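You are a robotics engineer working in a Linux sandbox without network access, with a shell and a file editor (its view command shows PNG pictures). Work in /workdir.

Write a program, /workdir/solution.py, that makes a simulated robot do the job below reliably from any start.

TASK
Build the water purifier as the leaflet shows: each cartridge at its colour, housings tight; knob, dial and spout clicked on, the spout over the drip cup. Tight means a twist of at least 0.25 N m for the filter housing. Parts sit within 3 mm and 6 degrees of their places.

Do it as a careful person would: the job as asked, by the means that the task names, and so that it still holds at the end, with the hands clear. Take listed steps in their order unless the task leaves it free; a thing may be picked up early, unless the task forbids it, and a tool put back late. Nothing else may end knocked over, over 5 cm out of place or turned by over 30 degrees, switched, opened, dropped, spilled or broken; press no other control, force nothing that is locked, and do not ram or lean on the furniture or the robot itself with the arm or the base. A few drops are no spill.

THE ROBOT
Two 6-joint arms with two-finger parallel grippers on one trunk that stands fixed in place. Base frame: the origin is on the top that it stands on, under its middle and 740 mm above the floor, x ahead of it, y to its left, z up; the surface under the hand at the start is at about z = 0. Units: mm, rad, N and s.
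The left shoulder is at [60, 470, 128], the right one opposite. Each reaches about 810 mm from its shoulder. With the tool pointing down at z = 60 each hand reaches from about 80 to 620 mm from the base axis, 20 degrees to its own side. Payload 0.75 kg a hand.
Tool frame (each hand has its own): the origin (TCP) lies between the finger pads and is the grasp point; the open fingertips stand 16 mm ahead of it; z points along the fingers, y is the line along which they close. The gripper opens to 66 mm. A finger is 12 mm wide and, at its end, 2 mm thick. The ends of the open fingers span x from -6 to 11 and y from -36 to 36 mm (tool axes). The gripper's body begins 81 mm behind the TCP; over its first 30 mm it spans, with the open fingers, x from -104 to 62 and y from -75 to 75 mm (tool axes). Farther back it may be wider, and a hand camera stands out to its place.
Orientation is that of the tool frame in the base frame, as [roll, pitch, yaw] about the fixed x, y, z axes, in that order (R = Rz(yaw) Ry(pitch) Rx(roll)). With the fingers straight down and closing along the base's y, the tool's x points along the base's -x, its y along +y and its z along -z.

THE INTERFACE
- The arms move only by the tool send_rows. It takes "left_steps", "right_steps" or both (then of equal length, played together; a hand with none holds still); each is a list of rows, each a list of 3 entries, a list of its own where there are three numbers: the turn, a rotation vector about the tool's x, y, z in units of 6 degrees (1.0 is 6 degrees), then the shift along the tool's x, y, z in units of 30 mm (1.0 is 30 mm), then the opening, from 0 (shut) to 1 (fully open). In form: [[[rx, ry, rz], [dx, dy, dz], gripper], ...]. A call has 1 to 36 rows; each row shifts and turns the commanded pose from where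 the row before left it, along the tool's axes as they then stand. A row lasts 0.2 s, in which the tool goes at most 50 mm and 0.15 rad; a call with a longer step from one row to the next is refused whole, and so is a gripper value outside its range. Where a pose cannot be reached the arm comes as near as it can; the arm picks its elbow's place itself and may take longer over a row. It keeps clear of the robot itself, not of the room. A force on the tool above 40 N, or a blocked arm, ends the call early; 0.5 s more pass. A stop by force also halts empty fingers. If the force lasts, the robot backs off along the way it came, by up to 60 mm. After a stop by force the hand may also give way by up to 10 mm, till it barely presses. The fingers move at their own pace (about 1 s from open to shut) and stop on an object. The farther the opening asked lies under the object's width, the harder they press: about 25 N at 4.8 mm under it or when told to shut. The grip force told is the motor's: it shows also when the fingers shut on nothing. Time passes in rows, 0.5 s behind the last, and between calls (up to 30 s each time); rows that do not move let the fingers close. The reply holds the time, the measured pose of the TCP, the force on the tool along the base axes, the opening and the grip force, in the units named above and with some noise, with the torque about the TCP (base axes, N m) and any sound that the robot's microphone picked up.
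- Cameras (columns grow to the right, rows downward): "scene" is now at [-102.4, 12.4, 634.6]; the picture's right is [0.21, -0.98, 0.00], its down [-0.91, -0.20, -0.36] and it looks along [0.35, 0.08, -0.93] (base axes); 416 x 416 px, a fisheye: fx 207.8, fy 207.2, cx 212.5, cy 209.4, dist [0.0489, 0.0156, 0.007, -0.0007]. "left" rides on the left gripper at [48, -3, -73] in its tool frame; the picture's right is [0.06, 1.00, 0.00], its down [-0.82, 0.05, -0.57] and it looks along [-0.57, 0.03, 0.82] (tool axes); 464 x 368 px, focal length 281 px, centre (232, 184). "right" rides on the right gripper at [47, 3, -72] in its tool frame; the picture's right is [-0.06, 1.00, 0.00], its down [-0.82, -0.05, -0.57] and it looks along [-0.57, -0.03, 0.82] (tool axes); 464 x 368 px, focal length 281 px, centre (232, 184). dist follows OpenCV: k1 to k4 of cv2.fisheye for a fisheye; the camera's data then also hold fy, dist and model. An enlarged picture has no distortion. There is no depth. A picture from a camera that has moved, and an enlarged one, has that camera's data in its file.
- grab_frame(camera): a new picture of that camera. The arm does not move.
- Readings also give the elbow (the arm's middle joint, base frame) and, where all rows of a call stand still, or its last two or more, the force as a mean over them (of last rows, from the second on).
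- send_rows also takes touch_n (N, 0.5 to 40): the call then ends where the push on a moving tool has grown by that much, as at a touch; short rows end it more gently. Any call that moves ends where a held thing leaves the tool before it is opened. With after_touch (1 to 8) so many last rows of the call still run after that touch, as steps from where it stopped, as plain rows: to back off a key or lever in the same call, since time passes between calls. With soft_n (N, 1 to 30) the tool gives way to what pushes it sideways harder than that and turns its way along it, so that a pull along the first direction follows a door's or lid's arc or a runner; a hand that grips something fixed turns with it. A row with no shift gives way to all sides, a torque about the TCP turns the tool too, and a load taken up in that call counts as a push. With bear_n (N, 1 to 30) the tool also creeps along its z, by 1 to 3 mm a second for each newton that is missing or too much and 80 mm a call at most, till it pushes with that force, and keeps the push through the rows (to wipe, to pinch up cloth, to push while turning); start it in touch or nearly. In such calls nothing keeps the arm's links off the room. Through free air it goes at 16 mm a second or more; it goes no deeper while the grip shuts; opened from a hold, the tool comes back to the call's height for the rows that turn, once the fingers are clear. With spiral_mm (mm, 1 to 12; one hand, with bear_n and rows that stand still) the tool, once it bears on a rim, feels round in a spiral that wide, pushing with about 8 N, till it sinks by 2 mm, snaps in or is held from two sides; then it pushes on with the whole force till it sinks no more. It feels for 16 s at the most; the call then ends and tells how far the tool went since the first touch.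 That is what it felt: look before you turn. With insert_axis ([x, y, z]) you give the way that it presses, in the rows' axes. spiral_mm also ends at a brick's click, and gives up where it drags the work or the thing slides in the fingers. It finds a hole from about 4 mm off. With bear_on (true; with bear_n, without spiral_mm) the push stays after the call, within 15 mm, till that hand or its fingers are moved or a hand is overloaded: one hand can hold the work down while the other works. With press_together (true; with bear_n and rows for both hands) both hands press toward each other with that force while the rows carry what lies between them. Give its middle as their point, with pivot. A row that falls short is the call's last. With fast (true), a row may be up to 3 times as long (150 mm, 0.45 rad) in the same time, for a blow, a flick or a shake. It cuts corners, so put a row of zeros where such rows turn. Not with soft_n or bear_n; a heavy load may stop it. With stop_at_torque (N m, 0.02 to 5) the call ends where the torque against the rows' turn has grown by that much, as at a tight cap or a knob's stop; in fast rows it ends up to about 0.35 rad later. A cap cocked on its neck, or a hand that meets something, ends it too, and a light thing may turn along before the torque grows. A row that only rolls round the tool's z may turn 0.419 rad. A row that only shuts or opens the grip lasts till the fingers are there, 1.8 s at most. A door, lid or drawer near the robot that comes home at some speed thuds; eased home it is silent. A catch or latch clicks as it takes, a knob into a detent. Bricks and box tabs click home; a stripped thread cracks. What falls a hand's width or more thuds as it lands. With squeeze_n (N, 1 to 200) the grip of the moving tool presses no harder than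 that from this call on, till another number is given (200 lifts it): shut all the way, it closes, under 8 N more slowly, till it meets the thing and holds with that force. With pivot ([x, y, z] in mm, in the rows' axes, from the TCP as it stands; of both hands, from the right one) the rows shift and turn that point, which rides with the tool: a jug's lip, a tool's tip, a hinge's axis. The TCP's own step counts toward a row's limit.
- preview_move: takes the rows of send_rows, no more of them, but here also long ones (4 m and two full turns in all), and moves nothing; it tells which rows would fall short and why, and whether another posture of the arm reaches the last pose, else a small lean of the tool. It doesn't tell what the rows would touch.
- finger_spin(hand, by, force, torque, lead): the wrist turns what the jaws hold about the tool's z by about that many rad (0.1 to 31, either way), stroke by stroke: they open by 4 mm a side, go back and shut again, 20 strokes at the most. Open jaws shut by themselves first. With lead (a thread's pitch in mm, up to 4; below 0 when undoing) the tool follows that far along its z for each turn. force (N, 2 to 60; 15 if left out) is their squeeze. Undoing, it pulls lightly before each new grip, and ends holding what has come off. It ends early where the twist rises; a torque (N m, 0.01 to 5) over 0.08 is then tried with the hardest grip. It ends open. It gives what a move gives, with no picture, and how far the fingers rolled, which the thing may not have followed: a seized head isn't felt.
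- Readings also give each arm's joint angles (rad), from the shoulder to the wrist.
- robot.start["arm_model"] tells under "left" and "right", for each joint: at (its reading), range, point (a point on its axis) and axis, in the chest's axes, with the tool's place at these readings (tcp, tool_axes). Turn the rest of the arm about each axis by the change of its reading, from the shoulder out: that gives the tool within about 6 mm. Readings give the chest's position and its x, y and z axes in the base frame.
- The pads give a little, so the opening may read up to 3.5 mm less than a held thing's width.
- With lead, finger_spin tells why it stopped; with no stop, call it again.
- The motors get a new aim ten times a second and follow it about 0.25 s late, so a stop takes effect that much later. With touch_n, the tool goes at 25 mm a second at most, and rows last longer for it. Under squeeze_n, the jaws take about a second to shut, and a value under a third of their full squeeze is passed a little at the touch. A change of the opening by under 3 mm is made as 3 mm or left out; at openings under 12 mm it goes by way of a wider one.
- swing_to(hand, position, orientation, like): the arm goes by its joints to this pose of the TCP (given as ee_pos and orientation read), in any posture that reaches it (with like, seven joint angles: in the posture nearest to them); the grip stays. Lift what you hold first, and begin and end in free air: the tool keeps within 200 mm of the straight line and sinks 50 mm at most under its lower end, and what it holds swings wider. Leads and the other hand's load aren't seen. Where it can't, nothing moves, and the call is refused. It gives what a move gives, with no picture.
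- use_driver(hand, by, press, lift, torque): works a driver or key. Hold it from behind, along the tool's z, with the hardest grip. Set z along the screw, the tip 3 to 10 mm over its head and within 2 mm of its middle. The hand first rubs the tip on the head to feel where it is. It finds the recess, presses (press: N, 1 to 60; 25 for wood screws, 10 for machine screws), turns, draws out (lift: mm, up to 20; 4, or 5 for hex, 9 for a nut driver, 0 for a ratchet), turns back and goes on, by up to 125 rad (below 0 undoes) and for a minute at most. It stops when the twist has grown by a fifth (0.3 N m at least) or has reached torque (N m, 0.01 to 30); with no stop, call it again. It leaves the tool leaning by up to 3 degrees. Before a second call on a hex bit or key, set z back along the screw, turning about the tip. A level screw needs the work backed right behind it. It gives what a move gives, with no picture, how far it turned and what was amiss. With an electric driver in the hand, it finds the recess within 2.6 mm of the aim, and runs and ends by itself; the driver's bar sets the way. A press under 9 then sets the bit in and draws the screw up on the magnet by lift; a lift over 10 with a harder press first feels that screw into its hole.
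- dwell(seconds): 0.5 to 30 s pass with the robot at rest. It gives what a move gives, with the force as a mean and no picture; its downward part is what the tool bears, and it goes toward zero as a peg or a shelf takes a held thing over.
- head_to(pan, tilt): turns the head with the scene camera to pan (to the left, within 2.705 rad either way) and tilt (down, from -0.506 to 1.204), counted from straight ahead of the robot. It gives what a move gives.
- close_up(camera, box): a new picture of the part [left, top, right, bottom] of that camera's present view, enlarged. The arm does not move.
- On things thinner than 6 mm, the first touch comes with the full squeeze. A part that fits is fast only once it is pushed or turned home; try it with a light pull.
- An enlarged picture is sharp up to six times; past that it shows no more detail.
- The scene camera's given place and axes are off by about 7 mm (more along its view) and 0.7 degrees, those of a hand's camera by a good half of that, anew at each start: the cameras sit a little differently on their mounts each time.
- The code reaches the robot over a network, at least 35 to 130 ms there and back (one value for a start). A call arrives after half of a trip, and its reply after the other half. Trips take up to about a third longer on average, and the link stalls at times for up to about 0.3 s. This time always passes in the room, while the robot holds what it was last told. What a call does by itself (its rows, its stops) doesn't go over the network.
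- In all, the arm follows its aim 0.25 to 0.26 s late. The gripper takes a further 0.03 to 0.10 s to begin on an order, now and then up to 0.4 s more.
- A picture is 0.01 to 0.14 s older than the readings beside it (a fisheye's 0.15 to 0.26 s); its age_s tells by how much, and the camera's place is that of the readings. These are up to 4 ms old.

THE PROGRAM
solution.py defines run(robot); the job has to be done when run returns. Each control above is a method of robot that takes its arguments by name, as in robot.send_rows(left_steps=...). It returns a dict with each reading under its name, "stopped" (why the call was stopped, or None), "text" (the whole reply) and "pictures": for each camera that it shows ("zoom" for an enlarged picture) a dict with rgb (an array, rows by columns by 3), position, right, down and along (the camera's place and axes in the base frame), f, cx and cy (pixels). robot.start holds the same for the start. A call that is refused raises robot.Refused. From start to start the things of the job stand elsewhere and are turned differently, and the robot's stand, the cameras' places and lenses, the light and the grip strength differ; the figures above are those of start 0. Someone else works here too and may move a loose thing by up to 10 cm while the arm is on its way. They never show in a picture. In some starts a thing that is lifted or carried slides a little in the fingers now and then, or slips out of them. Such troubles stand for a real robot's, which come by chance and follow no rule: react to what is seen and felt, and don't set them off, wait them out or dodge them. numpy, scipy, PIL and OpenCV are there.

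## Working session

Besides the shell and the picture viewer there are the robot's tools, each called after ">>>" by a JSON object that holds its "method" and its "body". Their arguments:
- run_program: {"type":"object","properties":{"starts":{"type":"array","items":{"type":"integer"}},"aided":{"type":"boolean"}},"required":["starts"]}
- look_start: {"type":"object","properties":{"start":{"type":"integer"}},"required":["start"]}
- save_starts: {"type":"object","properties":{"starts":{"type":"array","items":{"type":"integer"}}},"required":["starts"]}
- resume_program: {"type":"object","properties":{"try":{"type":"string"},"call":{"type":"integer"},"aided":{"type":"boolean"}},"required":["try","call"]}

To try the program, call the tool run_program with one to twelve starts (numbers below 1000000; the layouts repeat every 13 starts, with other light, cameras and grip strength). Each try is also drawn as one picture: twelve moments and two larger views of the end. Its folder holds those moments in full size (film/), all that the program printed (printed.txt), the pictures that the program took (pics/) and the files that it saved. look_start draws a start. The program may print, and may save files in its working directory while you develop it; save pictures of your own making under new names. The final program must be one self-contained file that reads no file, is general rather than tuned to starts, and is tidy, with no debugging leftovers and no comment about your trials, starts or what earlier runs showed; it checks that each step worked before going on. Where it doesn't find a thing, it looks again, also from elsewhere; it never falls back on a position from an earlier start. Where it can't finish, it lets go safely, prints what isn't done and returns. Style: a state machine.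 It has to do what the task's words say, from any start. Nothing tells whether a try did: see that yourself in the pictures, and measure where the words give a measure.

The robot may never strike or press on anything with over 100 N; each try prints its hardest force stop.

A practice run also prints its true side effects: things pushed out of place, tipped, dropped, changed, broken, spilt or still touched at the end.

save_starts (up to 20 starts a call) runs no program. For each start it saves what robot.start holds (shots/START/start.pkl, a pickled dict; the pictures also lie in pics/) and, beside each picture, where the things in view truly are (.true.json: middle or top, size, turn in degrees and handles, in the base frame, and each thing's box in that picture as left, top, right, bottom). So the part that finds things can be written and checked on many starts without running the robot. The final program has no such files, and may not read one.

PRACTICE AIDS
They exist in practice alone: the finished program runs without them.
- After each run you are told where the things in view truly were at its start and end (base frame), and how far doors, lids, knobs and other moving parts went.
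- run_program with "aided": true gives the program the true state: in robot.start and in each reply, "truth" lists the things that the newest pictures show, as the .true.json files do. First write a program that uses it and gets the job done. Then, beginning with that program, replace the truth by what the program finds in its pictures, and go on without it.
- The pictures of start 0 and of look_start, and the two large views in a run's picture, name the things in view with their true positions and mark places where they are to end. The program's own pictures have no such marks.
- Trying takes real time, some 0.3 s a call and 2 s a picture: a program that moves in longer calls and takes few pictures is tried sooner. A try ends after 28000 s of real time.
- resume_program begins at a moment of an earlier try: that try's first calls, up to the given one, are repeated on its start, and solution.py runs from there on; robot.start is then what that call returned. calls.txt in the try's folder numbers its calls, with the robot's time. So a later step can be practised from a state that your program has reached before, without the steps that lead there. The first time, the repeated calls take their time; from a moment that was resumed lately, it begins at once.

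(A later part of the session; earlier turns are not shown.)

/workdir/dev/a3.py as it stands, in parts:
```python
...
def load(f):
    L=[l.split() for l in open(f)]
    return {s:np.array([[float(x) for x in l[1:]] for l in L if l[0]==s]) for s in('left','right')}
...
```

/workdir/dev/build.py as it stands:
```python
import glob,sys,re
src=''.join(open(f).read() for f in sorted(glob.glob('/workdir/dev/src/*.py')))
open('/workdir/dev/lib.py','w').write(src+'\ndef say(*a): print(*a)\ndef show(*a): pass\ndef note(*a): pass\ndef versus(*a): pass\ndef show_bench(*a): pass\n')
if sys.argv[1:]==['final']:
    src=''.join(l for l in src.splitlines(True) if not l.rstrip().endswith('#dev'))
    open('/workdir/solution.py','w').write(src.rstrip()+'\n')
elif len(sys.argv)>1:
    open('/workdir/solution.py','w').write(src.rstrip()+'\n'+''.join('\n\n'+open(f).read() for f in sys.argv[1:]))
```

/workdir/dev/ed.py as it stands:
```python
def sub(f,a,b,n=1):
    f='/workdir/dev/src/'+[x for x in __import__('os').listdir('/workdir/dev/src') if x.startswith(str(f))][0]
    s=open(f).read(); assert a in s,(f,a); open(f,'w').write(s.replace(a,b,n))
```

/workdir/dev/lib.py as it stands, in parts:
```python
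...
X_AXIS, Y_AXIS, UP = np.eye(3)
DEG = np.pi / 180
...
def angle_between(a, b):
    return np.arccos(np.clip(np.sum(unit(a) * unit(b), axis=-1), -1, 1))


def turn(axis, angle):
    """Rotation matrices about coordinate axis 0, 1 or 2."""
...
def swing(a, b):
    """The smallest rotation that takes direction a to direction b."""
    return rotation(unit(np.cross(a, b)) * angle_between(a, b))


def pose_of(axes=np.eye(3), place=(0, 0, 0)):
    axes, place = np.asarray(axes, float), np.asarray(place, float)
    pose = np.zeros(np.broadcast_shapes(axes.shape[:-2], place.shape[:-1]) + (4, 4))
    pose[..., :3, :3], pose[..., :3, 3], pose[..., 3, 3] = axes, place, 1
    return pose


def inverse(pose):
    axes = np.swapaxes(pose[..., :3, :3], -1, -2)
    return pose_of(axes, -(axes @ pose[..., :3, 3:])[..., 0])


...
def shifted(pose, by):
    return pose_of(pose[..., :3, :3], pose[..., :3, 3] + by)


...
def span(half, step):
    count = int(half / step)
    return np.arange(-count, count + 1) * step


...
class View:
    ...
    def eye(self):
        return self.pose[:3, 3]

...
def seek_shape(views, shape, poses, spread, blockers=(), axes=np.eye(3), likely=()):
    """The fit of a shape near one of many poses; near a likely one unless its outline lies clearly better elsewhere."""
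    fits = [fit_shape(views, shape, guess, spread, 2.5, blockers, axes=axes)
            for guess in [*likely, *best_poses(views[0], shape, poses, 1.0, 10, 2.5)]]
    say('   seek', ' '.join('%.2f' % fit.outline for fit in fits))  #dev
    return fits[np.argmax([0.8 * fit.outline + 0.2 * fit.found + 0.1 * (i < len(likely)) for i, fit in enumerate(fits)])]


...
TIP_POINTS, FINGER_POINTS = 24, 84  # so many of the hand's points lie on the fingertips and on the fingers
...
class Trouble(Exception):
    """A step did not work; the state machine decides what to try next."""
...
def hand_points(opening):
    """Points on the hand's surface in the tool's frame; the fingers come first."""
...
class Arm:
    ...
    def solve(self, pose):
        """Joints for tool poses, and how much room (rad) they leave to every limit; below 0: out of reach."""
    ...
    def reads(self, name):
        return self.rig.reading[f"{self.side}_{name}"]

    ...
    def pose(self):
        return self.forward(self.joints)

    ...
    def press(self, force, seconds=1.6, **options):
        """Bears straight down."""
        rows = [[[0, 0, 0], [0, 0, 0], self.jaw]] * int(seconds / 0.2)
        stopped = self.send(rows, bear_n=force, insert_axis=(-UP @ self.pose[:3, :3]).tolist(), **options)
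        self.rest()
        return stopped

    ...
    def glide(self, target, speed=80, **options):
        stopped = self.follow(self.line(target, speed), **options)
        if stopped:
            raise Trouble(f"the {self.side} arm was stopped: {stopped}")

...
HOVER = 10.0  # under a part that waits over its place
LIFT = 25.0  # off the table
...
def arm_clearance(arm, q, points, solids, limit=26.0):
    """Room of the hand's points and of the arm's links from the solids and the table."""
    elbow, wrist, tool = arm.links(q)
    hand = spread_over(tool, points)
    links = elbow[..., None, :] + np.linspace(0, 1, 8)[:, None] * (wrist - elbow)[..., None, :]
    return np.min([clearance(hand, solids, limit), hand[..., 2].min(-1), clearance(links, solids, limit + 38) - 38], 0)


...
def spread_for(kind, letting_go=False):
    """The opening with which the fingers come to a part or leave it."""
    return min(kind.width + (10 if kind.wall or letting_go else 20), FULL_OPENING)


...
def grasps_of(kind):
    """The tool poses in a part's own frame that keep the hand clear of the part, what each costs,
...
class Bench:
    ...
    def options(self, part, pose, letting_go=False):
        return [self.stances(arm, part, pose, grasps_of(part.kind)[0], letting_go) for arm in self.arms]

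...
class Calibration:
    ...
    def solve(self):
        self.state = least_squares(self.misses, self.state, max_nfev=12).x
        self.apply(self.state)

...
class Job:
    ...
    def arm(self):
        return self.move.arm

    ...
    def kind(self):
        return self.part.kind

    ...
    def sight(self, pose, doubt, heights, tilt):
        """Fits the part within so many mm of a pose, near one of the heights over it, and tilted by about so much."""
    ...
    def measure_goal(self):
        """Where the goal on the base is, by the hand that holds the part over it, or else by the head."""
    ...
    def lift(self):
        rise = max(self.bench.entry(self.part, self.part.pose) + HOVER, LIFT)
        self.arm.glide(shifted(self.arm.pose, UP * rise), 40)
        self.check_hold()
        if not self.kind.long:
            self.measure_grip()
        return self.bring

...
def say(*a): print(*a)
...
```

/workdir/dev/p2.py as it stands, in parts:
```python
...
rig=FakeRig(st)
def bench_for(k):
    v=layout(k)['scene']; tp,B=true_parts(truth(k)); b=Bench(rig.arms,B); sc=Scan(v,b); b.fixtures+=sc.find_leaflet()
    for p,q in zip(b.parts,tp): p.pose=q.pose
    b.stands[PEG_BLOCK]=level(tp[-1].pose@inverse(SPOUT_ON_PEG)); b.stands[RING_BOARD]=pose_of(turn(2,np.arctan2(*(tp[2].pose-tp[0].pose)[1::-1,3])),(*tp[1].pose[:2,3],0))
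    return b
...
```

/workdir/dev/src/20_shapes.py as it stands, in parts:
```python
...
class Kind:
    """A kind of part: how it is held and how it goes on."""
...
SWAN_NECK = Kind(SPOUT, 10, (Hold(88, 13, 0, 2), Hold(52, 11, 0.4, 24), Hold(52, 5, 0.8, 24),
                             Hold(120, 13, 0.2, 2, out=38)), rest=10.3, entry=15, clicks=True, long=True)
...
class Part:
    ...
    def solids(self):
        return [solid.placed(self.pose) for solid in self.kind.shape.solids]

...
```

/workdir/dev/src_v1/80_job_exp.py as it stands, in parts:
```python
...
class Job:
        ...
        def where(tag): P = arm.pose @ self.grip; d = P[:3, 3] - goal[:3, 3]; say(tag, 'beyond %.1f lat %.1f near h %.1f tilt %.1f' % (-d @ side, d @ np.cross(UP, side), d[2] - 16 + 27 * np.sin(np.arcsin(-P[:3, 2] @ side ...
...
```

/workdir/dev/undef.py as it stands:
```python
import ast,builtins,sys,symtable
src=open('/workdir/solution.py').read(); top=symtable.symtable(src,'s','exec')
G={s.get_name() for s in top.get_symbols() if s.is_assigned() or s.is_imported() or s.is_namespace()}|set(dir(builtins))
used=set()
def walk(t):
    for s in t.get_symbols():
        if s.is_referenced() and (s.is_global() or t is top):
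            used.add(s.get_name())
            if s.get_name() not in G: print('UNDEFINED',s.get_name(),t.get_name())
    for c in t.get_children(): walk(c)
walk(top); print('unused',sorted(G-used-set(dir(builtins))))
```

```bash
cd /workdir/dev; cat > x.py <<'E'
import pickle,glob
for f in sorted(glob.glob('../runs/036_start1002/w*.pkl')):
    T=pickle.load(open(f,'rb'))[-1] or []
    print(f[-16:],[(t['name'][:6],t['centre'],t['yaw'],t['tilt']) for t in T if t['name'][:4] in('puri','swan','peg ')])
E
python3 x.py | tail -14; sed -n '/^141 /,/^149 /p' ../runs/036_start1002/texts.txt | cut -c1-200
```

```text
/w0109_sight.pkl [('purifi', [243.0, -8.0, 28.0], 87.0, 0), ('swan-n', [291.0, -237.0, 73.0], -80.0, 4)]
2/w0115_grip.pkl [('purifi', [243.0, -8.0, 28.0], 87.0, 0), ('swan-n', [293.0, -239.0, 111.0], -79.0, 4)]
2/w0117_grip.pkl [('purifi', [243.0, -8.0, 28.0], 87.0, 0), ('swan-n', [216.0, 150.0, 129.0], 175.0, 2)]
2/w0118_base.pkl [('purifi', [243.0, -8.0, 28.0], 87.0, 0), ('swan-n', [216.0, 150.0, 129.0], 175.0, 2)]
/w0129_sight.pkl [('purifi', [243.0, -8.0, 28.0], 87.0, 0), ('swan-n', [217.0, 155.0, 98.0], 177.0, 5)]
/w0138_bench.pkl [('purifi', [243.0, -8.0, 28.0], 87.0, 0), ('swan-n', [217.0, 155.0, 98.0], 177.0, 5)]
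/w0141_sight.pkl [('purifi', [243.0, -8.0, 28.0], 87.0, 0), ('swan-n', [217.0, 155.0, 98.0], 177.0, 5)]
2/w0148_grip.pkl [('purifi', [241.0, -4.0, 33.0], 88.0, 2), ('swan-n', [213.0, 158.0, 109.0], 178.0, 4)]
2/w0150_grip.pkl [('purifi', [241.0, -3.0, 28.0], 88.0, 0), ('swan-n', [251.0, 118.0, 146.0], 86.0, 4)]
2/w0151_base.pkl [('purifi', [241.0, -3.0, 28.0], 88.0, 0), ('swan-n', [252.0, 118.0, 146.0], 86.0, 4)]
2/w0161_grip.pkl [('purifi', [241.0, -3.0, 28.0], 88.0, 0), ('swan-n', [251.0, 119.0, 146.0], 86.0, 4)]
2/w0163_grip.pkl [('purifi', [241.0, -3.0, 28.0], 88.0, 0), ('swan-n', [248.0, 122.0, 149.0], 86.0, 1)]
2/w0164_base.pkl [('purifi', [241.0, -3.0, 28.0], 88.0, 0), ('swan-n', [248.0, 123.0, 149.0], 86.0, 1)]
/w0177_sight.pkl [('purifi', [241.0, -3.0, 28.0], 88.0, 0), ('swan-n', [244.0, 123.0, 99.0], 86.0, 0)]
141 grab_frame {'camera': 'left'} None 
#    seek 0.82 0.85 0.84 0.84 0.81 0.84 0.74 0.81 0.84 0.83
# sight spout found 0.82/0.85 vis 0.86 [ 0.08 -0.17  1.47 -0.17  7.57 -0.03] truth [-2.3 -1.2 -1.3  1.4  5. ]
# -- 141 grasp 211 real 166
142 send_rows {'left_steps': 5} 212.8 left joints allow a turn about the tool's z of: [5.585, -0.524]
143 send_rows {'left_steps': 11, 'touch_n': 25} 215.9 left joints allow a turn about the tool's z of: [5.585, -0.524]
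144 send_rows {'left_steps': 1} 216.8 left joints allow a turn about the tool's z of: [5.585, -0.524]
145 send_rows {'left_steps': 1} 217.7 left joints allow a turn about the tool's z of: [5.585, -0.524]
146 send_rows {'left_steps': 1, 'squeeze_n': 200} 218.9 left joints allow a turn about the tool's z of: [5.585, -0.524]
# grasp err 0.4 opening 9.8 force 23.3 shift [-0.87 -1.42  1.28]
# -- 146 lift 219 real 174
147 send_rows {'left_steps': 7} 220.9 left joints allow a turn about the tool's z of: [5.585, -0.524]
148 grab_frame {'camera': 'left'} None 
#    seek 0.87 0.68 0.67 0.66 0.59 0.67 0.69 0.85 0.60 0.65 0.66
# grip 0.84/0.87 vis 0.31 [ 1.13 -1.31 -1.    0.39 -0.89 -0.67] opening 9.8 truth [-7.2  1.7  1.5  2.8  4. ] before [-7.5  1.6 -0.1  1.3  4. ]
# -- 148 bring 221 real 178
149 send_rows {'left_steps': 18} 225.6 left joints allow a turn about the tool's z of: [3.84, -2.094]
```

```bash
cd /workdir/dev; cat > e.py <<'E'
from ed import sub
sub(80,'''        self.goal = None  # where it is to go, as the hand's camera has it
''','''        self.bias = np.eye(4)  # from where the base is to where the working hand finds it
''')
sub(80,'''    @property
    def entry(self):''','''    @property
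    def goal(self):
        return self.bias @ self.move.goal

    @property
    def entry(self):''')
sub(80,"base = self.goal @ inverse(self.move.goal) @ self.bench.base","base = self.bias @ self.bench.base")
sub(80,'''    def measure_goal(self):
        """Where the goal on the base is, by the hand that holds the part over it, or else by the head."""''','''    def measure_goal(self):
        """Finds the base by the hand that holds the part over it, or else checks it by the head."""''')
sub(80,'''            return seen @ inverse(base) @ self.move.goal
''','''            self.bias = seen @ inverse(base)
            return
''')
sub(80,'''            raise Trouble("the base has been shifted")
        return self.move.goal
''','''            raise Trouble("the base has been shifted")
''')
sub(80,"        self.goal = self.move.goal\n        spare","        self.bias = np.eye(4)\n        spare")
sub(80,"self.goal = self.measure_goal()","self.measure_goal()")
sub(80,"self.goal = shifted(self.goal, self.held_miss() * (1, 1, 0))","self.bias = shifted(self.bias, self.held_miss() * (1, 1, 0))")
sub(80,"                self.goal = self.move.goal\n","")
sub(80,'''        fit = seek_shape(views, shape, guesses, [tilt, tilt, 0.03, 4, 4, 2], self.bench.solids(self.part))
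''','''        spread = [tilt, tilt, 0.03, 4, 4, 2 if len(heights) > 1 else 0.5]
        fit = seek_shape(views, shape, guesses, spread, self.bench.solids(self.part))
''')
sub(80,'''        flat = min(abs(part.pose[2, 2]), 1 - abs(part.pose[2, 2])) < 0.001 or not part.tumbled
        fit = self.sight(part.pose, 12, span(6, 2), (0.006 if part.pose[2, 2] > 0.999 else 0.02) if flat else 0.11)
''','''        flat = min(abs(part.pose[2, 2]), 1 - abs(part.pose[2, 2])) < 0.001 or not part.tumbled
        if self.kind is SWAN_NECK and self.bench.entry(part, part.pose):
            fit = self.sight(part.pose, 9, [0], 0.006)
        else:
            fit = self.sight(part.pose, 12, span(6, 2), (0.006 if part.pose[2, 2] > 0.999 else 0.02) if flat else 0.11)
''')
sub(80,'''        rise = max(self.bench.entry(self.part, self.part.pose) + HOVER, LIFT)
        self.arm.glide(shifted(self.arm.pose, UP * rise), 40)
''','''        entry, held = self.bench.entry(self.part, self.part.pose), self.arm.pose @ self.grip
        if entry and self.kind is SWAN_NECK:  # leaning as it rests, it would wedge
            held = pose_of(swing(held[:3, 2], UP) @ held[:3, :3], held[:3, 3] + UP)
            self.arm.glide(held @ inverse(self.grip), 15)
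        self.arm.glide(shifted(held @ inverse(self.grip), UP * max(entry + HOVER, LIFT)), 40)
''')
sub(80,'''        for force in (25, 30):
            if "snap" not in self.rig.sounds:
                stopped = self.arm.press(force)
                say('press', force, stopped, self.held_miss(), self.arm.reads('contact_force'), self.rig.sounds)  #dev
        if "snap" not in self.rig.sounds:
            raise Trouble(f"the {self.part.name} has not clicked on")
        return self.release
''','''        for force in (25, 30, 30):
            stopped = self.arm.press(force)
            say('press', force, stopped, self.held_miss(), self.arm.reads('contact_force'), self.rig.sounds)  #dev
            if self.clicked():
                return self.release
            if self.held_miss()[2] < -25:
                break
        raise Trouble(f"the {self.part.name} has not clicked on")
''')
sub(80,'''    def held_miss(self):''','''    def clicked(self):
        return [sound for sound in self.rig.sounds if sound in ("snap", "pop")][-1:] == ["snap"]

    def held_miss(self):''')
sub(80,"        return self.click if kind.clicks and self.move.final else self.release","        return self.click if kind.clicks and self.move.final and not self.clicked() else self.release")
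sub(80,'''            heights = np.arange(-4, min(self.entry, 16) + 5, 2)
            fit = self.sight(self.goal, 6, heights, 0.11 if self.kind.wall else 0.02)
''','''            if self.kind is SWAN_NECK:
                fit = self.sight(self.goal if final else self.goal @ SPOUT_LOOSE, 3, [0], 0.006)
            else:
                heights = np.arange(-4, min(self.entry, 16) + 5, 2)
                fit = self.sight(self.goal, 6, heights, 0.11 if self.kind.wall else 0.02)
''')
sub(80,'''            if not self.kind.clicks and (np.linalg.norm(miss[3:]) > 4 or np.linalg.norm(miss[:2]) > 5 * DEG):
                raise Trouble(f"the {part.name} does not sit right")
''','''            if self.kind.clicks:
                amiss = not self.clicked() or self.kind is SWAN_NECK and abs(miss[2]) > 6 * DEG
            else:
                amiss = np.linalg.norm(miss[3:]) > 4 or np.linalg.norm(miss[:2]) > 5 * DEG
            if amiss:
                raise Trouble(f"the {part.name} does not sit right")
''')
sub(20,"PEG_TOP = 37.0","SPOUT_LOOSE = pose_of(turn(1, 5 * DEG), (-1.5, 0, -0.8))  # how it sags when it is let go on its stub\nPEG_TOP = 37.0")
sub(20,"# how far that point lies off the axis, which rules out a firm push","# how far that point lies off the axis, which makes for a poor push")
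sub(50,'''    """The tool poses in a part's own frame that keep the hand clear of the part, what each costs,
    and whether it is firm enough to push with."""''','''    """The tool poses in a part's own frame that keep the hand clear of the part, what each costs,
    and what more it costs to push with it."""''')
sub(50,"np.full(len(costs), not hold.out)","np.full(len(costs), hold.out / 50)")
sub(55,"[[(tools, np.where(grasps_of(kind)[2], quality, -np.inf))","[[(tools, quality - grasps_of(kind)[2])")
E
python3 e.py; python3 build.py; python3 undef.py; timeout 500 python3 p2.py 8 0 1 2 3 4 5 6 7 9 10 11 12 | sed 's/ | se.* | col/ col/'
```

```text
unused ['io', 'run', 'sys', 'wrap']
{40: 50, 54: 50, 10: 649}
8 se l1.3/0 col r0.9/23> r0.1/43 | spo l0.3/27h123 10
0 se l0.9/7 col l0.7/37 | spo r1.0/22h122>-15 l1.1/37h88 11
1 se l1.8/0> r1.1/0 col l1.4/24 | spo r1.5/15h91>90 l2.0/15h90 10
2 se l1.5/0 col r1.5/23 | spo r2.2/0h91 8
3 se l0.4/7 col l1.7/15 | spo r1.0/42h88 7
4 se l1.5/0 col r1.5/15 | spo r2.2/0h90 11
5 se l1.1/7 col r1.4/15 | spo r2.2/0h91 10
6 se l1.5/0 col r1.4/15 | spo r2.2/0h91 10
7 se l1.1/7 col l2.4/0> r0.4/37 | spo r1.3/30h92 12
9 se l0.9/0 col l1.5/30 | spo r1.1/24h91 7
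10 se l1.1/0 col l1.8/15 | spo r1.3/43h92 9
11 se l1.5/0 col r1.1/30 | spo r2.2/0h91 10
12 se l2.1/0> r1.4/0 col l1.7/24 | spo r1.0/37h92 13
```

```bash
cd /workdir/dev; cat > x.py <<'E'
from p2 import *
b=bench_for(8)
for p in b.parts[:13]: p.pose=b.base@p.seat; p.home=True
for i in (13,14):
  p=b.parts[i]
  for off in (-0.04,-0.02,0,0.02,0.04):
    for a in b.arms: a.offsets=np.array([off,0,0,0,0,0.])
    o=b.options(p,b.base@p.seat,True); out=[]
    for a,(t,q) in zip(b.arms,o):
        m=q-grasps_of(p.kind)[1]-grasps_of(p.kind)[2]; j=m.argmax(); tool=t[j]
        if m[j]<-9: out.append('-'); continue
        qq,room=a.solve(tool); pts=hand_points(spread_for(p.kind,True))
        out.append('%s n%d m%.2f lean %.0f az %.0f room %.2f clear %.0f q %s'%(a.side,(m>-9).sum(),m[j],angle_between(tool[:3,2],-UP)/DEG,np.arctan2(-tool[1,2],-tool[0,2])/DEG,room,arm_clearance(a,qq,pts[TIP_POINTS:],b.solids(p)),qq.round(2)))
    print(p.name,off,' | '.join(out))
  p.pose=b.base@p.seat; p.home=True
E
python3 x.py
```

```text
spout collar -0.04 - | right n2 m-0.40 lean 48 az -85 room 0.01 clear 8 q [1.28 0.26 2.18 1.91 0.29 0.96]
spout collar -0.02 - | right n3 m-0.25 lean 48 az -85 room 0.03 clear 8 q [1.28 0.26 2.18 1.91 0.29 0.96]
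spout collar 0 left n1 m-0.60 lean 48 az 89 room 0.02 clear 6 q [ 1.31  0.23  2.21  2.08  0.23 -2.28] | right n3 m-0.15 lean 48 az -85 room 0.05 clear 8 q [1.28 0.26 2.18 1.91 0.29 0.96]
spout collar 0.02 left n1 m-0.60 lean 48 az 89 room 0.03 clear 6 q [ 1.31  0.23  2.21  2.08  0.23 -2.28] | right n3 m-0.07 lean 48 az -85 room 0.07 clear 8 q [1.28 0.26 2.18 1.91 0.29 0.96]
spout collar 0.04 left n1 m-0.60 lean 48 az 89 room 0.03 clear 6 q [ 1.31  0.23  2.21  2.08  0.23 -2.28] | right n4 m-0.04 lean 48 az -85 room 0.09 clear 8 q [1.28 0.26 2.18 1.91 0.29 0.96]
spout -0.04 left n47 m0.06 lean 23 az -1 room 0.07 clear 26 q [ 1.22  0.37  1.35  0.37  1.57 -0.4 ] | right n41 m-0.18 lean 65 az -76 room 0.12 clear 15 q [1.17 0.24 2.22 2.07 0.67 0.66]
spout -0.02 left n52 m0.12 lean 23 az -1 room 0.09 clear 26 q [ 1.22  0.37  1.35  0.37  1.57 -0.4 ] | right n54 m-0.09 lean 24 az -21 room 0.05 clear 26 q [ 1.26  0.57  1.03  0.42  1.53 -0.28]
spout 0 left n59 m0.38 lean 43 az 89 room 0.00 clear 22 q [ 1.33  0.06  2.03  0.52  0.36 -0.68] | right n62 m-0.02 lean 24 az -21 room 0.07 clear 26 q [ 1.26  0.57  1.03  0.42  1.53 -0.28]
spout 0.02 left n66 m0.60 lean 43 az 89 room 0.02 clear 22 q [ 1.33  0.06  2.03  0.52  0.36 -0.68] | right n74 m0.45 lean 48 az -91 room 0.01 clear 23 q [ 1.34  0.07  2.06  0.73  0.24 -0.86]
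spout 0.04 left n71 m0.73 lean 37 az 89 room 0.03 clear 22 q [ 1.34  0.09  1.94  0.31  0.5  -0.48] | right n90 m0.67 lean 37 az -91 room 0.01 clear 23 q [ 1.36  0.12  1.91  0.25  0.49 -0.38]
```

```bash
cd /workdir/dev; python3 build.py t_spy.py
```

```text
(no output)
```

>>> {"method": "run_program", "body": {"starts": [1001,1002,1003,1004,40,42,47,44], "aided": true}}

```text
start 1001: the program ran to its end; ended at 943 s after 404 calls; force stops 2, the hardest at 44 N; side effects: none; picture: runs/039_start1001/film.png
truly, at the start (base frame, mm): purifier base middle [273.0, 33.0, 28.0], turned 156.0 degrees; sealing ring middle [377.0, 315.0, 17.0], turned -79.0 degrees; sediment cartridge middle [318.0, -372.0, 48.0], turned -26.0 degrees; sealing ring middle [360.0, 403.0, 17.0], turned -79.0 degrees; carbon cartridge middle [261.0, -470.0, 48.0], turned -103.0 degrees; sealing ring middle [343.0, 492.0, 17.0], turned -79.0 degrees; membrane cartridge middle [395.0, -259.0, 48.0], turned 60.0 degrees; spout collar middle [248.0, 264.0, 5.0], turned -68.0 degrees; drip cup middle [196.0, -228.0, 11.0], turned 112.0 degrees; drip grille middle [494.0, 448.0, 5.0], turned -50.0 degrees; filter housing middle [464.0, -160.0, 29.0], turned -14.0 degrees; filter housing middle [493.0, -298.0, 57.0], turned -85.0 degrees; filter housing middle [445.0, -403.0, 29.0], turned -160.0 degrees; swan-neck spout middle [313.0, -147.0, 73.0], turned -104.0 degrees; flow knob middle [80.0, -260.0, 10.0], turned 38.0 degrees; month dial middle [193.0, -303.0, 7.0], turned 97.0 degrees
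truly, at the end (base frame, mm): purifier base middle [257.0, 22.0, 28.0], turned 161.0 degrees; sealing ring middle [377.0, 315.0, 17.0], turned -79.0 degrees; sediment cartridge middle [318.0, -372.0, 48.0], turned -26.0 degrees; sealing ring middle [360.0, 403.0, 17.0], turned -79.0 degrees; carbon cartridge middle [261.0, -470.0, 48.0], turned -103.0 degrees; sealing ring middle [343.0, 492.0, 17.0], turned -79.0 degrees; membrane cartridge middle [395.0, -259.0, 48.0], turned 60.0 degrees; spout collar middle [126.0, 31.0, 31.0], turned 63.0 degrees; drip cup middle [196.0, -228.0, 11.0], turned 112.0 degrees; drip grille middle [494.0, 448.0, 5.0], turned -50.0 degrees; filter housing middle [464.0, -160.0, 29.0], turned -14.0 degrees; filter housing middle [493.0, -298.0, 57.0], turned -85.0 degrees; filter housing middle [445.0, -403.0, 29.0], turned -160.0 degrees; swan-neck spout middle [135.0, 60.0, 99.0], turned 163.0 degrees; flow knob middle [80.0, -260.0, 10.0], turned 38.0 degrees; month dial middle [193.0, -303.0, 7.0], turned 97.0 degrees
setback: the spout has not clicked on
setback: the spout does not sit right
setback: the spout has not clicked on
setback: the spout is not to be seen
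setback: the spout is not to be seen
setback: the spout is not to be seen
setback: the spout is not to be seen
setback: the spout is not to be seen
setback: the spout is not to be seen
setback: the spout is not to be seen
setback: the spout is not to be seen
not done: spout

start 1002: the program ran to its end; ended at 287 s after 169 calls; force stops 0; side effects: none; picture: runs/039_start1002/film.png
truly, at the start (base frame, mm): purifier base middle [243.0, -8.0, 28.0], turned 87.0 degrees; sealing ring middle [394.0, 171.0, 17.0], turned -93.0 degrees; sediment cartridge middle [325.0, -387.0, 48.0], turned -77.0 degrees; sealing ring middle [399.0, 260.0, 17.0], turned -93.0 degrees; carbon cartridge middle [311.0, -448.0, 48.0], turned -93.0 degrees; sealing ring middle [404.0, 350.0, 17.0], turned -93.0 degrees; membrane cartridge middle [344.0, -317.0, 48.0], turned 93.0 degrees; spout collar middle [487.0, -50.0, 5.0], turned 112.0 degrees; drip cup middle [196.0, -439.0, 11.0], turned 104.0 degrees; drip grille middle [504.0, 209.0, 5.0], turned -167.0 degrees; filter housing middle [457.0, -195.0, 29.0], turned 67.0 degrees; filter housing middle [453.0, -311.0, 29.0], turned 4.0 degrees; filter housing middle [415.0, -480.0, 29.0], turned 157.0 degrees; swan-neck spout middle [291.0, -237.0, 73.0], turned -80.0 degrees; flow knob middle [476.0, -382.0, 10.0], turned 127.0 degrees; month dial middle [126.0, -290.0, 7.0], turned 80.0 degrees
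truly, at the end (base frame, mm): purifier base middle [244.0, -8.0, 28.0], turned 87.0 degrees; sealing ring middle [394.0, 171.0, 17.0], turned -93.0 degrees; sediment cartridge middle [325.0, -387.0, 48.0], turned -77.0 degrees; sealing ring middle [399.0, 260.0, 17.0], turned -93.0 degrees; carbon cartridge middle [311.0, -448.0, 48.0], turned -93.0 degrees; sealing ring middle [404.0, 350.0, 17.0], turned -93.0 degrees; membrane cartridge middle [344.0, -317.0, 48.0], turned 93.0 degrees; spout collar middle [216.0, 121.0, 31.0], turned 96.0 degrees; drip cup middle [196.0, -439.0, 11.0], turned 104.0 degrees; drip grille middle [504.0, 209.0, 5.0], turned -167.0 degrees; filter housing middle [457.0, -195.0, 29.0], turned 67.0 degrees; filter housing middle [453.0, -311.0, 29.0], turned 4.0 degrees; filter housing middle [415.0, -480.0, 29.0], turned 157.0 degrees; swan-neck spout middle [247.0, 119.0, 99.0], turned 87.0 degrees; flow knob middle [476.0, -382.0, 10.0], turned 127.0 degrees; month dial middle [126.0, -290.0, 7.0], turned 80.0 degrees
setback: the base is not to be seen
the purifier is built

start 1003: the program ran to its end; ended at 243 s after 127 calls; force stops 0; side effects: none; picture: runs/039_start1003/film.png
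truly, at the start (base frame, mm): purifier base middle [301.0, -6.0, 28.0], turned -94.0 degrees; sealing ring middle [339.0, 240.0, 17.0], turned -92.0 degrees; sediment cartridge middle [306.0, -378.0, 48.0], turned -127.0 degrees; sealing ring middle [343.0, 330.0, 17.0], turned -92.0 degrees; carbon cartridge middle [278.0, -508.0, 48.0], turned -112.0 degrees; sealing ring middle [346.0, 419.0, 17.0], turned -92.0 degrees; membrane cartridge middle [378.0, -318.0, 48.0], turned 9.0 degrees; spout collar middle [437.0, 26.0, 5.0], turned 36.0 degrees; drip cup middle [158.0, -49.0, 11.0], turned -156.0 degrees; drip grille middle [160.0, 108.0, 5.0], turned -17.0 degrees; filter housing middle [368.0, -227.0, 57.0], turned -88.0 degrees; filter housing middle [486.0, -342.0, 29.0], turned 0.0 degrees; filter housing middle [524.0, -465.0, 29.0], turned 176.0 degrees; swan-neck spout middle [210.0, -223.0, 73.0], turned -97.0 degrees; flow knob middle [335.0, -463.0, 10.0], turned -86.0 degrees; month dial middle [85.0, -239.0, 7.0], turned -165.0 degrees
truly, at the end (base frame, mm): purifier base middle [301.0, -5.0, 28.0], turned -94.0 degrees; sealing ring middle [339.0, 240.0, 17.0], turned -92.0 degrees; sediment cartridge middle [306.0, -378.0, 48.0], turned -127.0 degrees; sealing ring middle [343.0, 330.0, 17.0], turned -92.0 degrees; carbon cartridge middle [278.0, -508.0, 48.0], turned -112.0 degrees; sealing ring middle [346.0, 419.0, 17.0], turned -92.0 degrees; membrane cartridge middle [378.0, -318.0, 48.0], turned 9.0 degrees; spout collar middle [326.0, -135.0, 31.0], turned 65.0 degrees; drip cup middle [158.0, -49.0, 11.0], turned -156.0 degrees; drip grille middle [160.0, 108.0, 5.0], turned -17.0 degrees; filter housing middle [368.0, -227.0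, 57.0], turned -88.0 degrees; filter housing middle [486.0, -342.0, 29.0], turned 0.0 degrees; filter housing middle [524.0, -465.0, 29.0], turned 176.0 degrees; swan-neck spout middle [295.0, -133.0, 99.0], turned -94.0 degrees; flow knob middle [335.0, -463.0, 10.0], turned -86.0 degrees; month dial middle [85.0, -239.0, 7.0], turned -165.0 degrees
the purifier is built

start 1004: the program ran to its end; ended at 847 s after 301 calls; force stops 0; side effects: none; picture: runs/039_start1004/film.png
truly, at the start (base frame, mm): purifier base middle [274.0, 54.0, 28.0], turned 13.0 degrees; sealing ring middle [379.0, 265.0, 17.0], turned -90.0 degrees; sediment cartridge middle [352.0, -361.0, 48.0], turned 20.0 degrees; sealing ring middle [379.0, 355.0, 17.0], turned -90.0 degrees; carbon cartridge middle [291.0, -442.0, 48.0], turned -13.0 degrees; sealing ring middle [379.0, 445.0, 17.0], turned -90.0 degrees; membrane cartridge middle [299.0, -238.0, 48.0], turned -74.0 degrees; spout collar middle [483.0, 302.0, 5.0], turned -143.0 degrees; drip cup middle [582.0, -276.0, 11.0], turned 93.0 degrees; drip grille middle [171.0, 277.0, 5.0], turned -36.0 degrees; filter housing middle [476.0, -173.0, 29.0], turned -42.0 degrees; filter housing middle [423.0, -277.0, 57.0], turned -80.0 degrees; filter housing middle [454.0, -461.0, 29.0], turned -131.0 degrees; swan-neck spout middle [329.0, -147.0, 73.0], turned -103.0 degrees; flow knob middle [502.0, 19.0, 10.0], turned -160.0 degrees; month dial middle [127.0, -276.0, 7.0], turned 83.0 degrees
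truly, at the end (base frame, mm): purifier base middle [280.0, 46.0, 28.0], turned 9.0 degrees; sealing ring middle [379.0, 265.0, 17.0], turned -90.0 degrees; sediment cartridge middle [352.0, -361.0, 48.0], turned 20.0 degrees; sealing ring middle [379.0, 355.0, 17.0], turned -90.0 degrees; carbon cartridge middle [291.0, -442.0, 48.0], turned -13.0 degrees; sealing ring middle [379.0, 445.0, 17.0], turned -90.0 degrees; membrane cartridge middle [299.0, -238.0, 48.0], turned -74.0 degrees; spout collar middle [400.0, 99.0, 31.0], turned -50.0 degrees; drip cup middle [582.0, -276.0, 11.0], turned 93.0 degrees; drip grille middle [171.0, 277.0, 5.0], turned -36.0 degrees; filter housing middle [476.0, -173.0, 29.0], turned -42.0 degrees; filter housing middle [423.0, -277.0, 57.0], turned -80.0 degrees; filter housing middle [454.0, -461.0, 29.0], turned -131.0 degrees; swan-neck spout middle [403.0, 65.0, 98.0], turned 5.0 degrees; flow knob middle [502.0, 19.0, 10.0], turned -160.0 degrees; month dial middle [127.0, -276.0, 7.0], turned 83.0 degrees
setback: the spout has slid in the fingers
setback: the spout is not in the fingers
setback: the spout is not to be seen
setback: the spout is not to be seen
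setback: the spout is not to be seen
setback: the spout is not to be seen
setback: the spout is not to be seen
setback: the spout is not to be seen
setback: the spout is not to be seen
setback: the spout is not to be seen
setback: the spout is not to be seen
not done: spout

start 40: the program ran to its end; ended at 250 s after 204 calls; force stops 0; side effects: none; picture: runs/039_start40/film.png
truly, at the start (base frame, mm): purifier base middle [243.0, -9.0, 28.0], turned 87.0 degrees; sealing ring middle [394.0, 170.0, 17.0], turned -93.0 degrees; sediment cartridge middle [324.0, -387.0, 48.0], turned -77.0 degrees; sealing ring middle [399.0, 260.0, 17.0], turned -93.0 degrees; carbon cartridge middle [311.0, -448.0, 48.0], turned -93.0 degrees; sealing ring middle [405.0, 350.0, 17.0], turned -93.0 degrees; membrane cartridge middle [344.0, -317.0, 48.0], turned 93.0 degrees; spout collar middle [487.0, -50.0, 5.0], turned 112.0 degrees; drip cup middle [196.0, -439.0, 11.0], turned 104.0 degrees; drip grille middle [504.0, 209.0, 5.0], turned -167.0 degrees; filter housing middle [457.0, -195.0, 29.0], turned 67.0 degrees; filter housing middle [453.0, -311.0, 29.0], turned 4.0 degrees; filter housing middle [415.0, -480.0, 29.0], turned 157.0 degrees; swan-neck spout middle [291.0, -237.0, 73.0], turned -80.0 degrees; flow knob middle [476.0, -382.0, 10.0], turned 127.0 degrees; month dial middle [126.0, -290.0, 7.0], turned 80.0 degrees
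truly, at the end (base frame, mm): purifier base middle [243.0, -9.0, 28.0], turned 87.0 degrees; sealing ring middle [203.0, -122.0, 29.0], turned -113.0 degrees; sediment cartridge middle [324.0, -387.0, 48.0], turned -77.0 degrees; sealing ring middle [399.0, 260.0, 17.0], turned -93.0 degrees; carbon cartridge middle [311.0, -448.0, 48.0], turned -93.0 degrees; sealing ring middle [405.0, 350.0, 17.0], turned -93.0 degrees; membrane cartridge middle [344.0, -317.0, 48.0], turned 93.0 degrees; spout collar middle [487.0, -50.0, 5.0], turned 112.0 degrees; drip cup middle [196.0, -439.0, 11.0], turned 104.0 degrees; drip grille middle [504.0, 209.0, 5.0], turned -167.0 degrees; filter housing middle [457.0, -195.0, 29.0], turned 67.0 degrees; filter housing middle [453.0, -311.0, 29.0], turned 4.0 degrees; filter housing middle [415.0, -480.0, 29.0], turned 157.0 degrees; swan-neck spout middle [291.0, -237.0, 73.0], turned -80.0 degrees; flow knob middle [476.0, -382.0, 10.0], turned 127.0 degrees; month dial middle [126.0, -290.0, 7.0], turned 80.0 degrees
setback: the sealing ring 1 does not sit right
setback: the right arm was stopped: stopped in row 10 (right hand): the force on the tool changed by as much as was asked; the commanded pose now lies on the row's line, as far along as the tool got
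setback: no hand can bring the sealing ring 1 to its place
setback: no hand can bring the sealing ring 1 to its place
setback: no hand can bring the sealing ring 1 to its place
setback: no hand can bring the sealing ring 1 to its place
setback: no hand can bring the sealing ring 1 to its place
setback: no hand can bring the sealing ring 1 to its place
setback: no hand can bring the sealing ring 1 to its place
setback: no hand can bring the sealing ring 1 to its place
setback: no hand can bring the sealing ring 1 to its place
not done: sealing ring 1, sealing ring 2, sealing ring 3, sediment cartridge, carbon cartridge, membrane cartridge, filter housing 2, filter housing 1, filter housing 3, month dial, flow knob, drip cup, drip grille, spout collar, spout

start 42: the program ran to its end; ended at 238 s after 195 calls; force stops 0; side effects: none; picture: runs/039_start42/film.png
truly, at the start (base frame, mm): purifier base middle [274.0, 54.0, 28.0], turned 13.0 degrees; sealing ring middle [379.0, 265.0, 17.0], turned -90.0 degrees; sediment cartridge middle [352.0, -361.0, 48.0], turned 20.0 degrees; sealing ring middle [379.0, 355.0, 17.0], turned -90.0 degrees; carbon cartridge middle [291.0, -442.0, 48.0], turned -13.0 degrees; sealing ring middle [379.0, 445.0, 17.0], turned -90.0 degrees; membrane cartridge middle [299.0, -238.0, 48.0], turned -74.0 degrees; spout collar middle [483.0, 302.0, 5.0], turned -143.0 degrees; drip cup middle [582.0, -276.0, 11.0], turned 93.0 degrees; drip grille middle [171.0, 277.0, 5.0], turned -36.0 degrees; filter housing middle [476.0, -173.0, 29.0], turned -42.0 degrees; filter housing middle [423.0, -277.0, 57.0], turned -80.0 degrees; filter housing middle [454.0, -461.0, 29.0], turned -131.0 degrees; swan-neck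 spout middle [329.0, -147.0, 73.0], turned -103.0 degrees; flow knob middle [502.0, 19.0, 10.0], turned -160.0 degrees; month dial middle [127.0, -276.0, 7.0], turned 83.0 degrees
truly, at the end (base frame, mm): purifier base middle [274.0, 54.0, 28.0], turned 13.0 degrees; sealing ring middle [236.0, 80.0, 29.0], turned -110.0 degrees; sediment cartridge middle [352.0, -361.0, 48.0], turned 20.0 degrees; sealing ring middle [378.0, 355.0, 17.0], turned -90.0 degrees; carbon cartridge middle [291.0, -442.0, 48.0], turned -13.0 degrees; sealing ring middle [154.0, 61.0, 29.0], turned -94.0 degrees; membrane cartridge middle [299.0, -238.0, 48.0], turned -74.0 degrees; spout collar middle [483.0, 302.0, 5.0], turned -143.0 degrees; drip cup middle [582.0, -276.0, 11.0], turned 93.0 degrees; drip grille middle [171.0, 277.0, 5.0], turned -36.0 degrees; filter housing middle [476.0, -173.0, 29.0], turned -42.0 degrees; filter housing middle [423.0, -277.0, 57.0], turned -80.0 degrees; filter housing middle [454.0, -461.0, 29.0], turned -131.0 degrees; swan-neck spout middle [329.0, -147.0, 73.0], turned -103.0 degrees; flow knob middle [502.0, 19.0, 10.0], turned -160.0 degrees; month dial middle [127.0, -276.0, 7.0], turned 83.0 degrees
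setback: the sealing ring 2 does not sit right
setback: no hand can bring the sealing ring 2 to its place
setback: no hand can bring the sealing ring 2 to its place
setback: no hand can bring the sealing ring 2 to its place
setback: no hand can bring the sealing ring 2 to its place
setback: no hand can bring the sealing ring 2 to its place
setback: no hand can bring the sealing ring 2 to its place
setback: no hand can bring the sealing ring 2 to its place
setback: no hand can bring the sealing ring 2 to its place
setback: no hand can bring the sealing ring 2 to its place
setback: no hand can bring the sealing ring 2 to its place
not done: sealing ring 2, sealing ring 3, sediment cartridge, carbon cartridge, membrane cartridge, filter housing 2, filter housing 1, filter housing 3, month dial, flow knob, drip cup, drip grille, spout collar, spout

start 47: the program ran to its end; ended at 247 s after 196 calls; force stops 0; side effects: none; picture: runs/039_start47/film.png
truly, at the start (base frame, mm): purifier base middle [265.0, 42.0, 28.0], turned -179.0 degrees; sealing ring middle [303.0, 270.0, 17.0], turned -61.0 degrees; sediment cartridge middle [181.0, -259.0, 48.0], turned -74.0 degrees; sealing ring middle [259.0, 348.0, 17.0], turned -61.0 degrees; carbon cartridge middle [310.0, -446.0, 48.0], turned 37.0 degrees; sealing ring middle [215.0, 427.0, 17.0], turned -61.0 degrees; membrane cartridge middle [257.0, -288.0, 48.0], turned -115.0 degrees; spout collar middle [217.0, 168.0, 5.0], turned -49.0 degrees; drip cup middle [215.0, -374.0, 11.0], turned 154.0 degrees; drip grille middle [396.0, 353.0, 5.0], turned -85.0 degrees; filter housing middle [383.0, -158.0, 29.0], turned -57.0 degrees; filter housing middle [429.0, -303.0, 29.0],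 turned 160.0 degrees; filter housing middle [444.0, -401.0, 57.0], turned -96.0 degrees; swan-neck spout middle [251.0, -159.0, 73.0], turned -117.0 degrees; flow knob middle [281.0, -84.0, 10.0], turned 46.0 degrees; month dial middle [127.0, -136.0, 7.0], turned 40.0 degrees
truly, at the end (base frame, mm): purifier base middle [265.0, 42.0, 28.0], turned -179.0 degrees; sealing ring middle [303.0, 270.0, 17.0], turned -61.0 degrees; sediment cartridge middle [181.0, -259.0, 48.0], turned -74.0 degrees; sealing ring middle [380.0, 9.0, 29.0], turned -94.0 degrees; carbon cartridge middle [310.0, -446.0, 48.0], turned 37.0 degrees; sealing ring middle [296.0, 8.0, 29.0], turned -98.0 degrees; membrane cartridge middle [257.0, -288.0, 48.0], turned -115.0 degrees; spout collar middle [217.0, 168.0, 5.0], turned -49.0 degrees; drip cup middle [215.0, -374.0, 11.0], turned 154.0 degrees; drip grille middle [396.0, 353.0, 5.0], turned -85.0 degrees; filter housing middle [383.0, -158.0, 29.0], turned -57.0 degrees; filter housing middle [429.0, -303.0, 29.0], turned 160.0 degrees; filter housing middle [444.0, -401.0, 57.0], turned -96.0 degrees; swan-neck spout middle [251.0, -159.0, 73.0], turned -117.0 degrees; flow knob middle [281.0, -84.0, 10.0], turned 46.0 degrees; month dial middle [127.0, -136.0, 7.0], turned 40.0 degrees
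setback: the sealing ring 2 does not sit right
setback: no hand can bring the sealing ring 2 to its place
setback: no hand can bring the sealing ring 2 to its place
setback: no hand can bring the sealing ring 2 to its place
setback: no hand can bring the sealing ring 2 to its place
setback: no hand can bring the sealing ring 2 to its place
setback: no hand can bring the sealing ring 2 to its place
setback: no hand can bring the sealing ring 2 to its place
setback: no hand can bring the sealing ring 2 to its place
setback: no hand can bring the sealing ring 2 to its place
setback: no hand can bring the sealing ring 2 to its place
not done: sealing ring 2, sealing ring 3, sediment cartridge, carbon cartridge, membrane cartridge, filter housing 2, filter housing 1, filter housing 3, month dial, flow knob, drip cup, drip grille, spout collar, spout

start 44: the program ran to its end; ended at 798 s after 535 calls; force stops 0; side effects: none; picture: runs/039_start44/film.png
truly, at the start (base frame, mm): purifier base middle [401.0, -55.0, 28.0], turned -103.0 degrees; sealing ring middle [362.0, 173.0, 17.0], turned -90.0 degrees; sediment cartridge middle [377.0, -386.0, 48.0], turned -158.0 degrees; sealing ring middle [362.0, 263.0, 17.0], turned -90.0 degrees; carbon cartridge middle [348.0, -519.0, 48.0], turned -57.0 degrees; sealing ring middle [361.0, 353.0, 17.0], turned -90.0 degrees; membrane cartridge middle [426.0, -316.0, 48.0], turned -80.0 degrees; spout collar middle [189.0, 72.0, 5.0], turned 56.0 degrees; drip cup middle [198.0, -135.0, 11.0], turned -42.0 degrees; drip grille middle [600.0, 370.0, 5.0], turned -138.0 degrees; filter housing middle [535.0, -316.0, 29.0], turned -65.0 degrees; filter housing middle [501.0, -413.0, 29.0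], turned 177.0 degrees; filter housing middle [487.0, -531.0, 29.0], turned -98.0 degrees; swan-neck spout middle [326.0, -274.0, 73.0], turned -90.0 degrees; flow knob middle [205.0, -48.0, 10.0], turned 6.0 degrees; month dial middle [237.0, -250.0, 7.0], turned 8.0 degrees
truly, at the end (base frame, mm): purifier base middle [401.0, -55.0, 28.0], turned -103.0 degrees; sealing ring middle [460.0, 50.0, 34.0], turned -143.0 degrees; sediment cartridge middle [377.0, -386.0, 48.0], turned -158.0 degrees; carbon cartridge middle [348.0, -519.0, 48.0], turned -57.0 degrees; membrane cartridge middle [426.0, -316.0, 48.0], turned -80.0 degrees; spout collar middle [189.0, 72.0, 5.0], turned 56.0 degrees; drip cup middle [198.0, -135.0, 11.0], turned -42.0 degrees; drip grille middle [600.0, 370.0, 5.0], turned -138.0 degrees; filter housing middle [535.0, -316.0, 29.0], turned -65.0 degrees; filter housing middle [501.0, -413.0, 29.0], turned 177.0 degrees; filter housing middle [487.0, -531.0, 29.0], turned -98.0 degrees; swan-neck spout middle [326.0, -274.0, 73.0], turned -90.0 degrees; flow knob middle [205.0, -48.0, 10.0], turned 6.0 degrees; month dial middle [237.0, -250.0, 7.0], turned 8.0 degrees; peg block middle [348.0, -274.0, 14.0], turned -90.0 degrees; ribbed board middle [361.0, 263.0, 7.0], turned -90.0 degrees
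setback: the sealing ring 1 is not in the fingers
setback: the sealing ring 1 is not in the fingers
setback: the sealing ring 1 has not caught on its head
setback: the sealing ring 1 has not caught on its head
setback: the sealing ring 1 has not caught on its head
setback: the sealing ring 1 has not caught on its head
setback: the sealing ring 2 is not to be seen
setback: the sealing ring 2 is not to be seen
setback: the sealing ring 2 is not to be seen
setback: the sealing ring 2 is not to be seen
setback: the sealing ring 2 is not to be seen
setback: the sealing ring 2 is not to be seen
setback: the sealing ring 2 is not to be seen
setback: the sealing ring 2 is not to be seen
setback: the sealing ring 2 is not to be seen
setback: the sealing ring 2 is not to be seen
setback: the sealing ring 2 is not to be seen
not done: sealing ring 2, sealing ring 3, sediment cartridge, carbon cartridge, membrane cartridge, filter housing 2, filter housing 1, filter housing 3, month dial, flow knob, drip cup, drip grille, spout collar, spout
```

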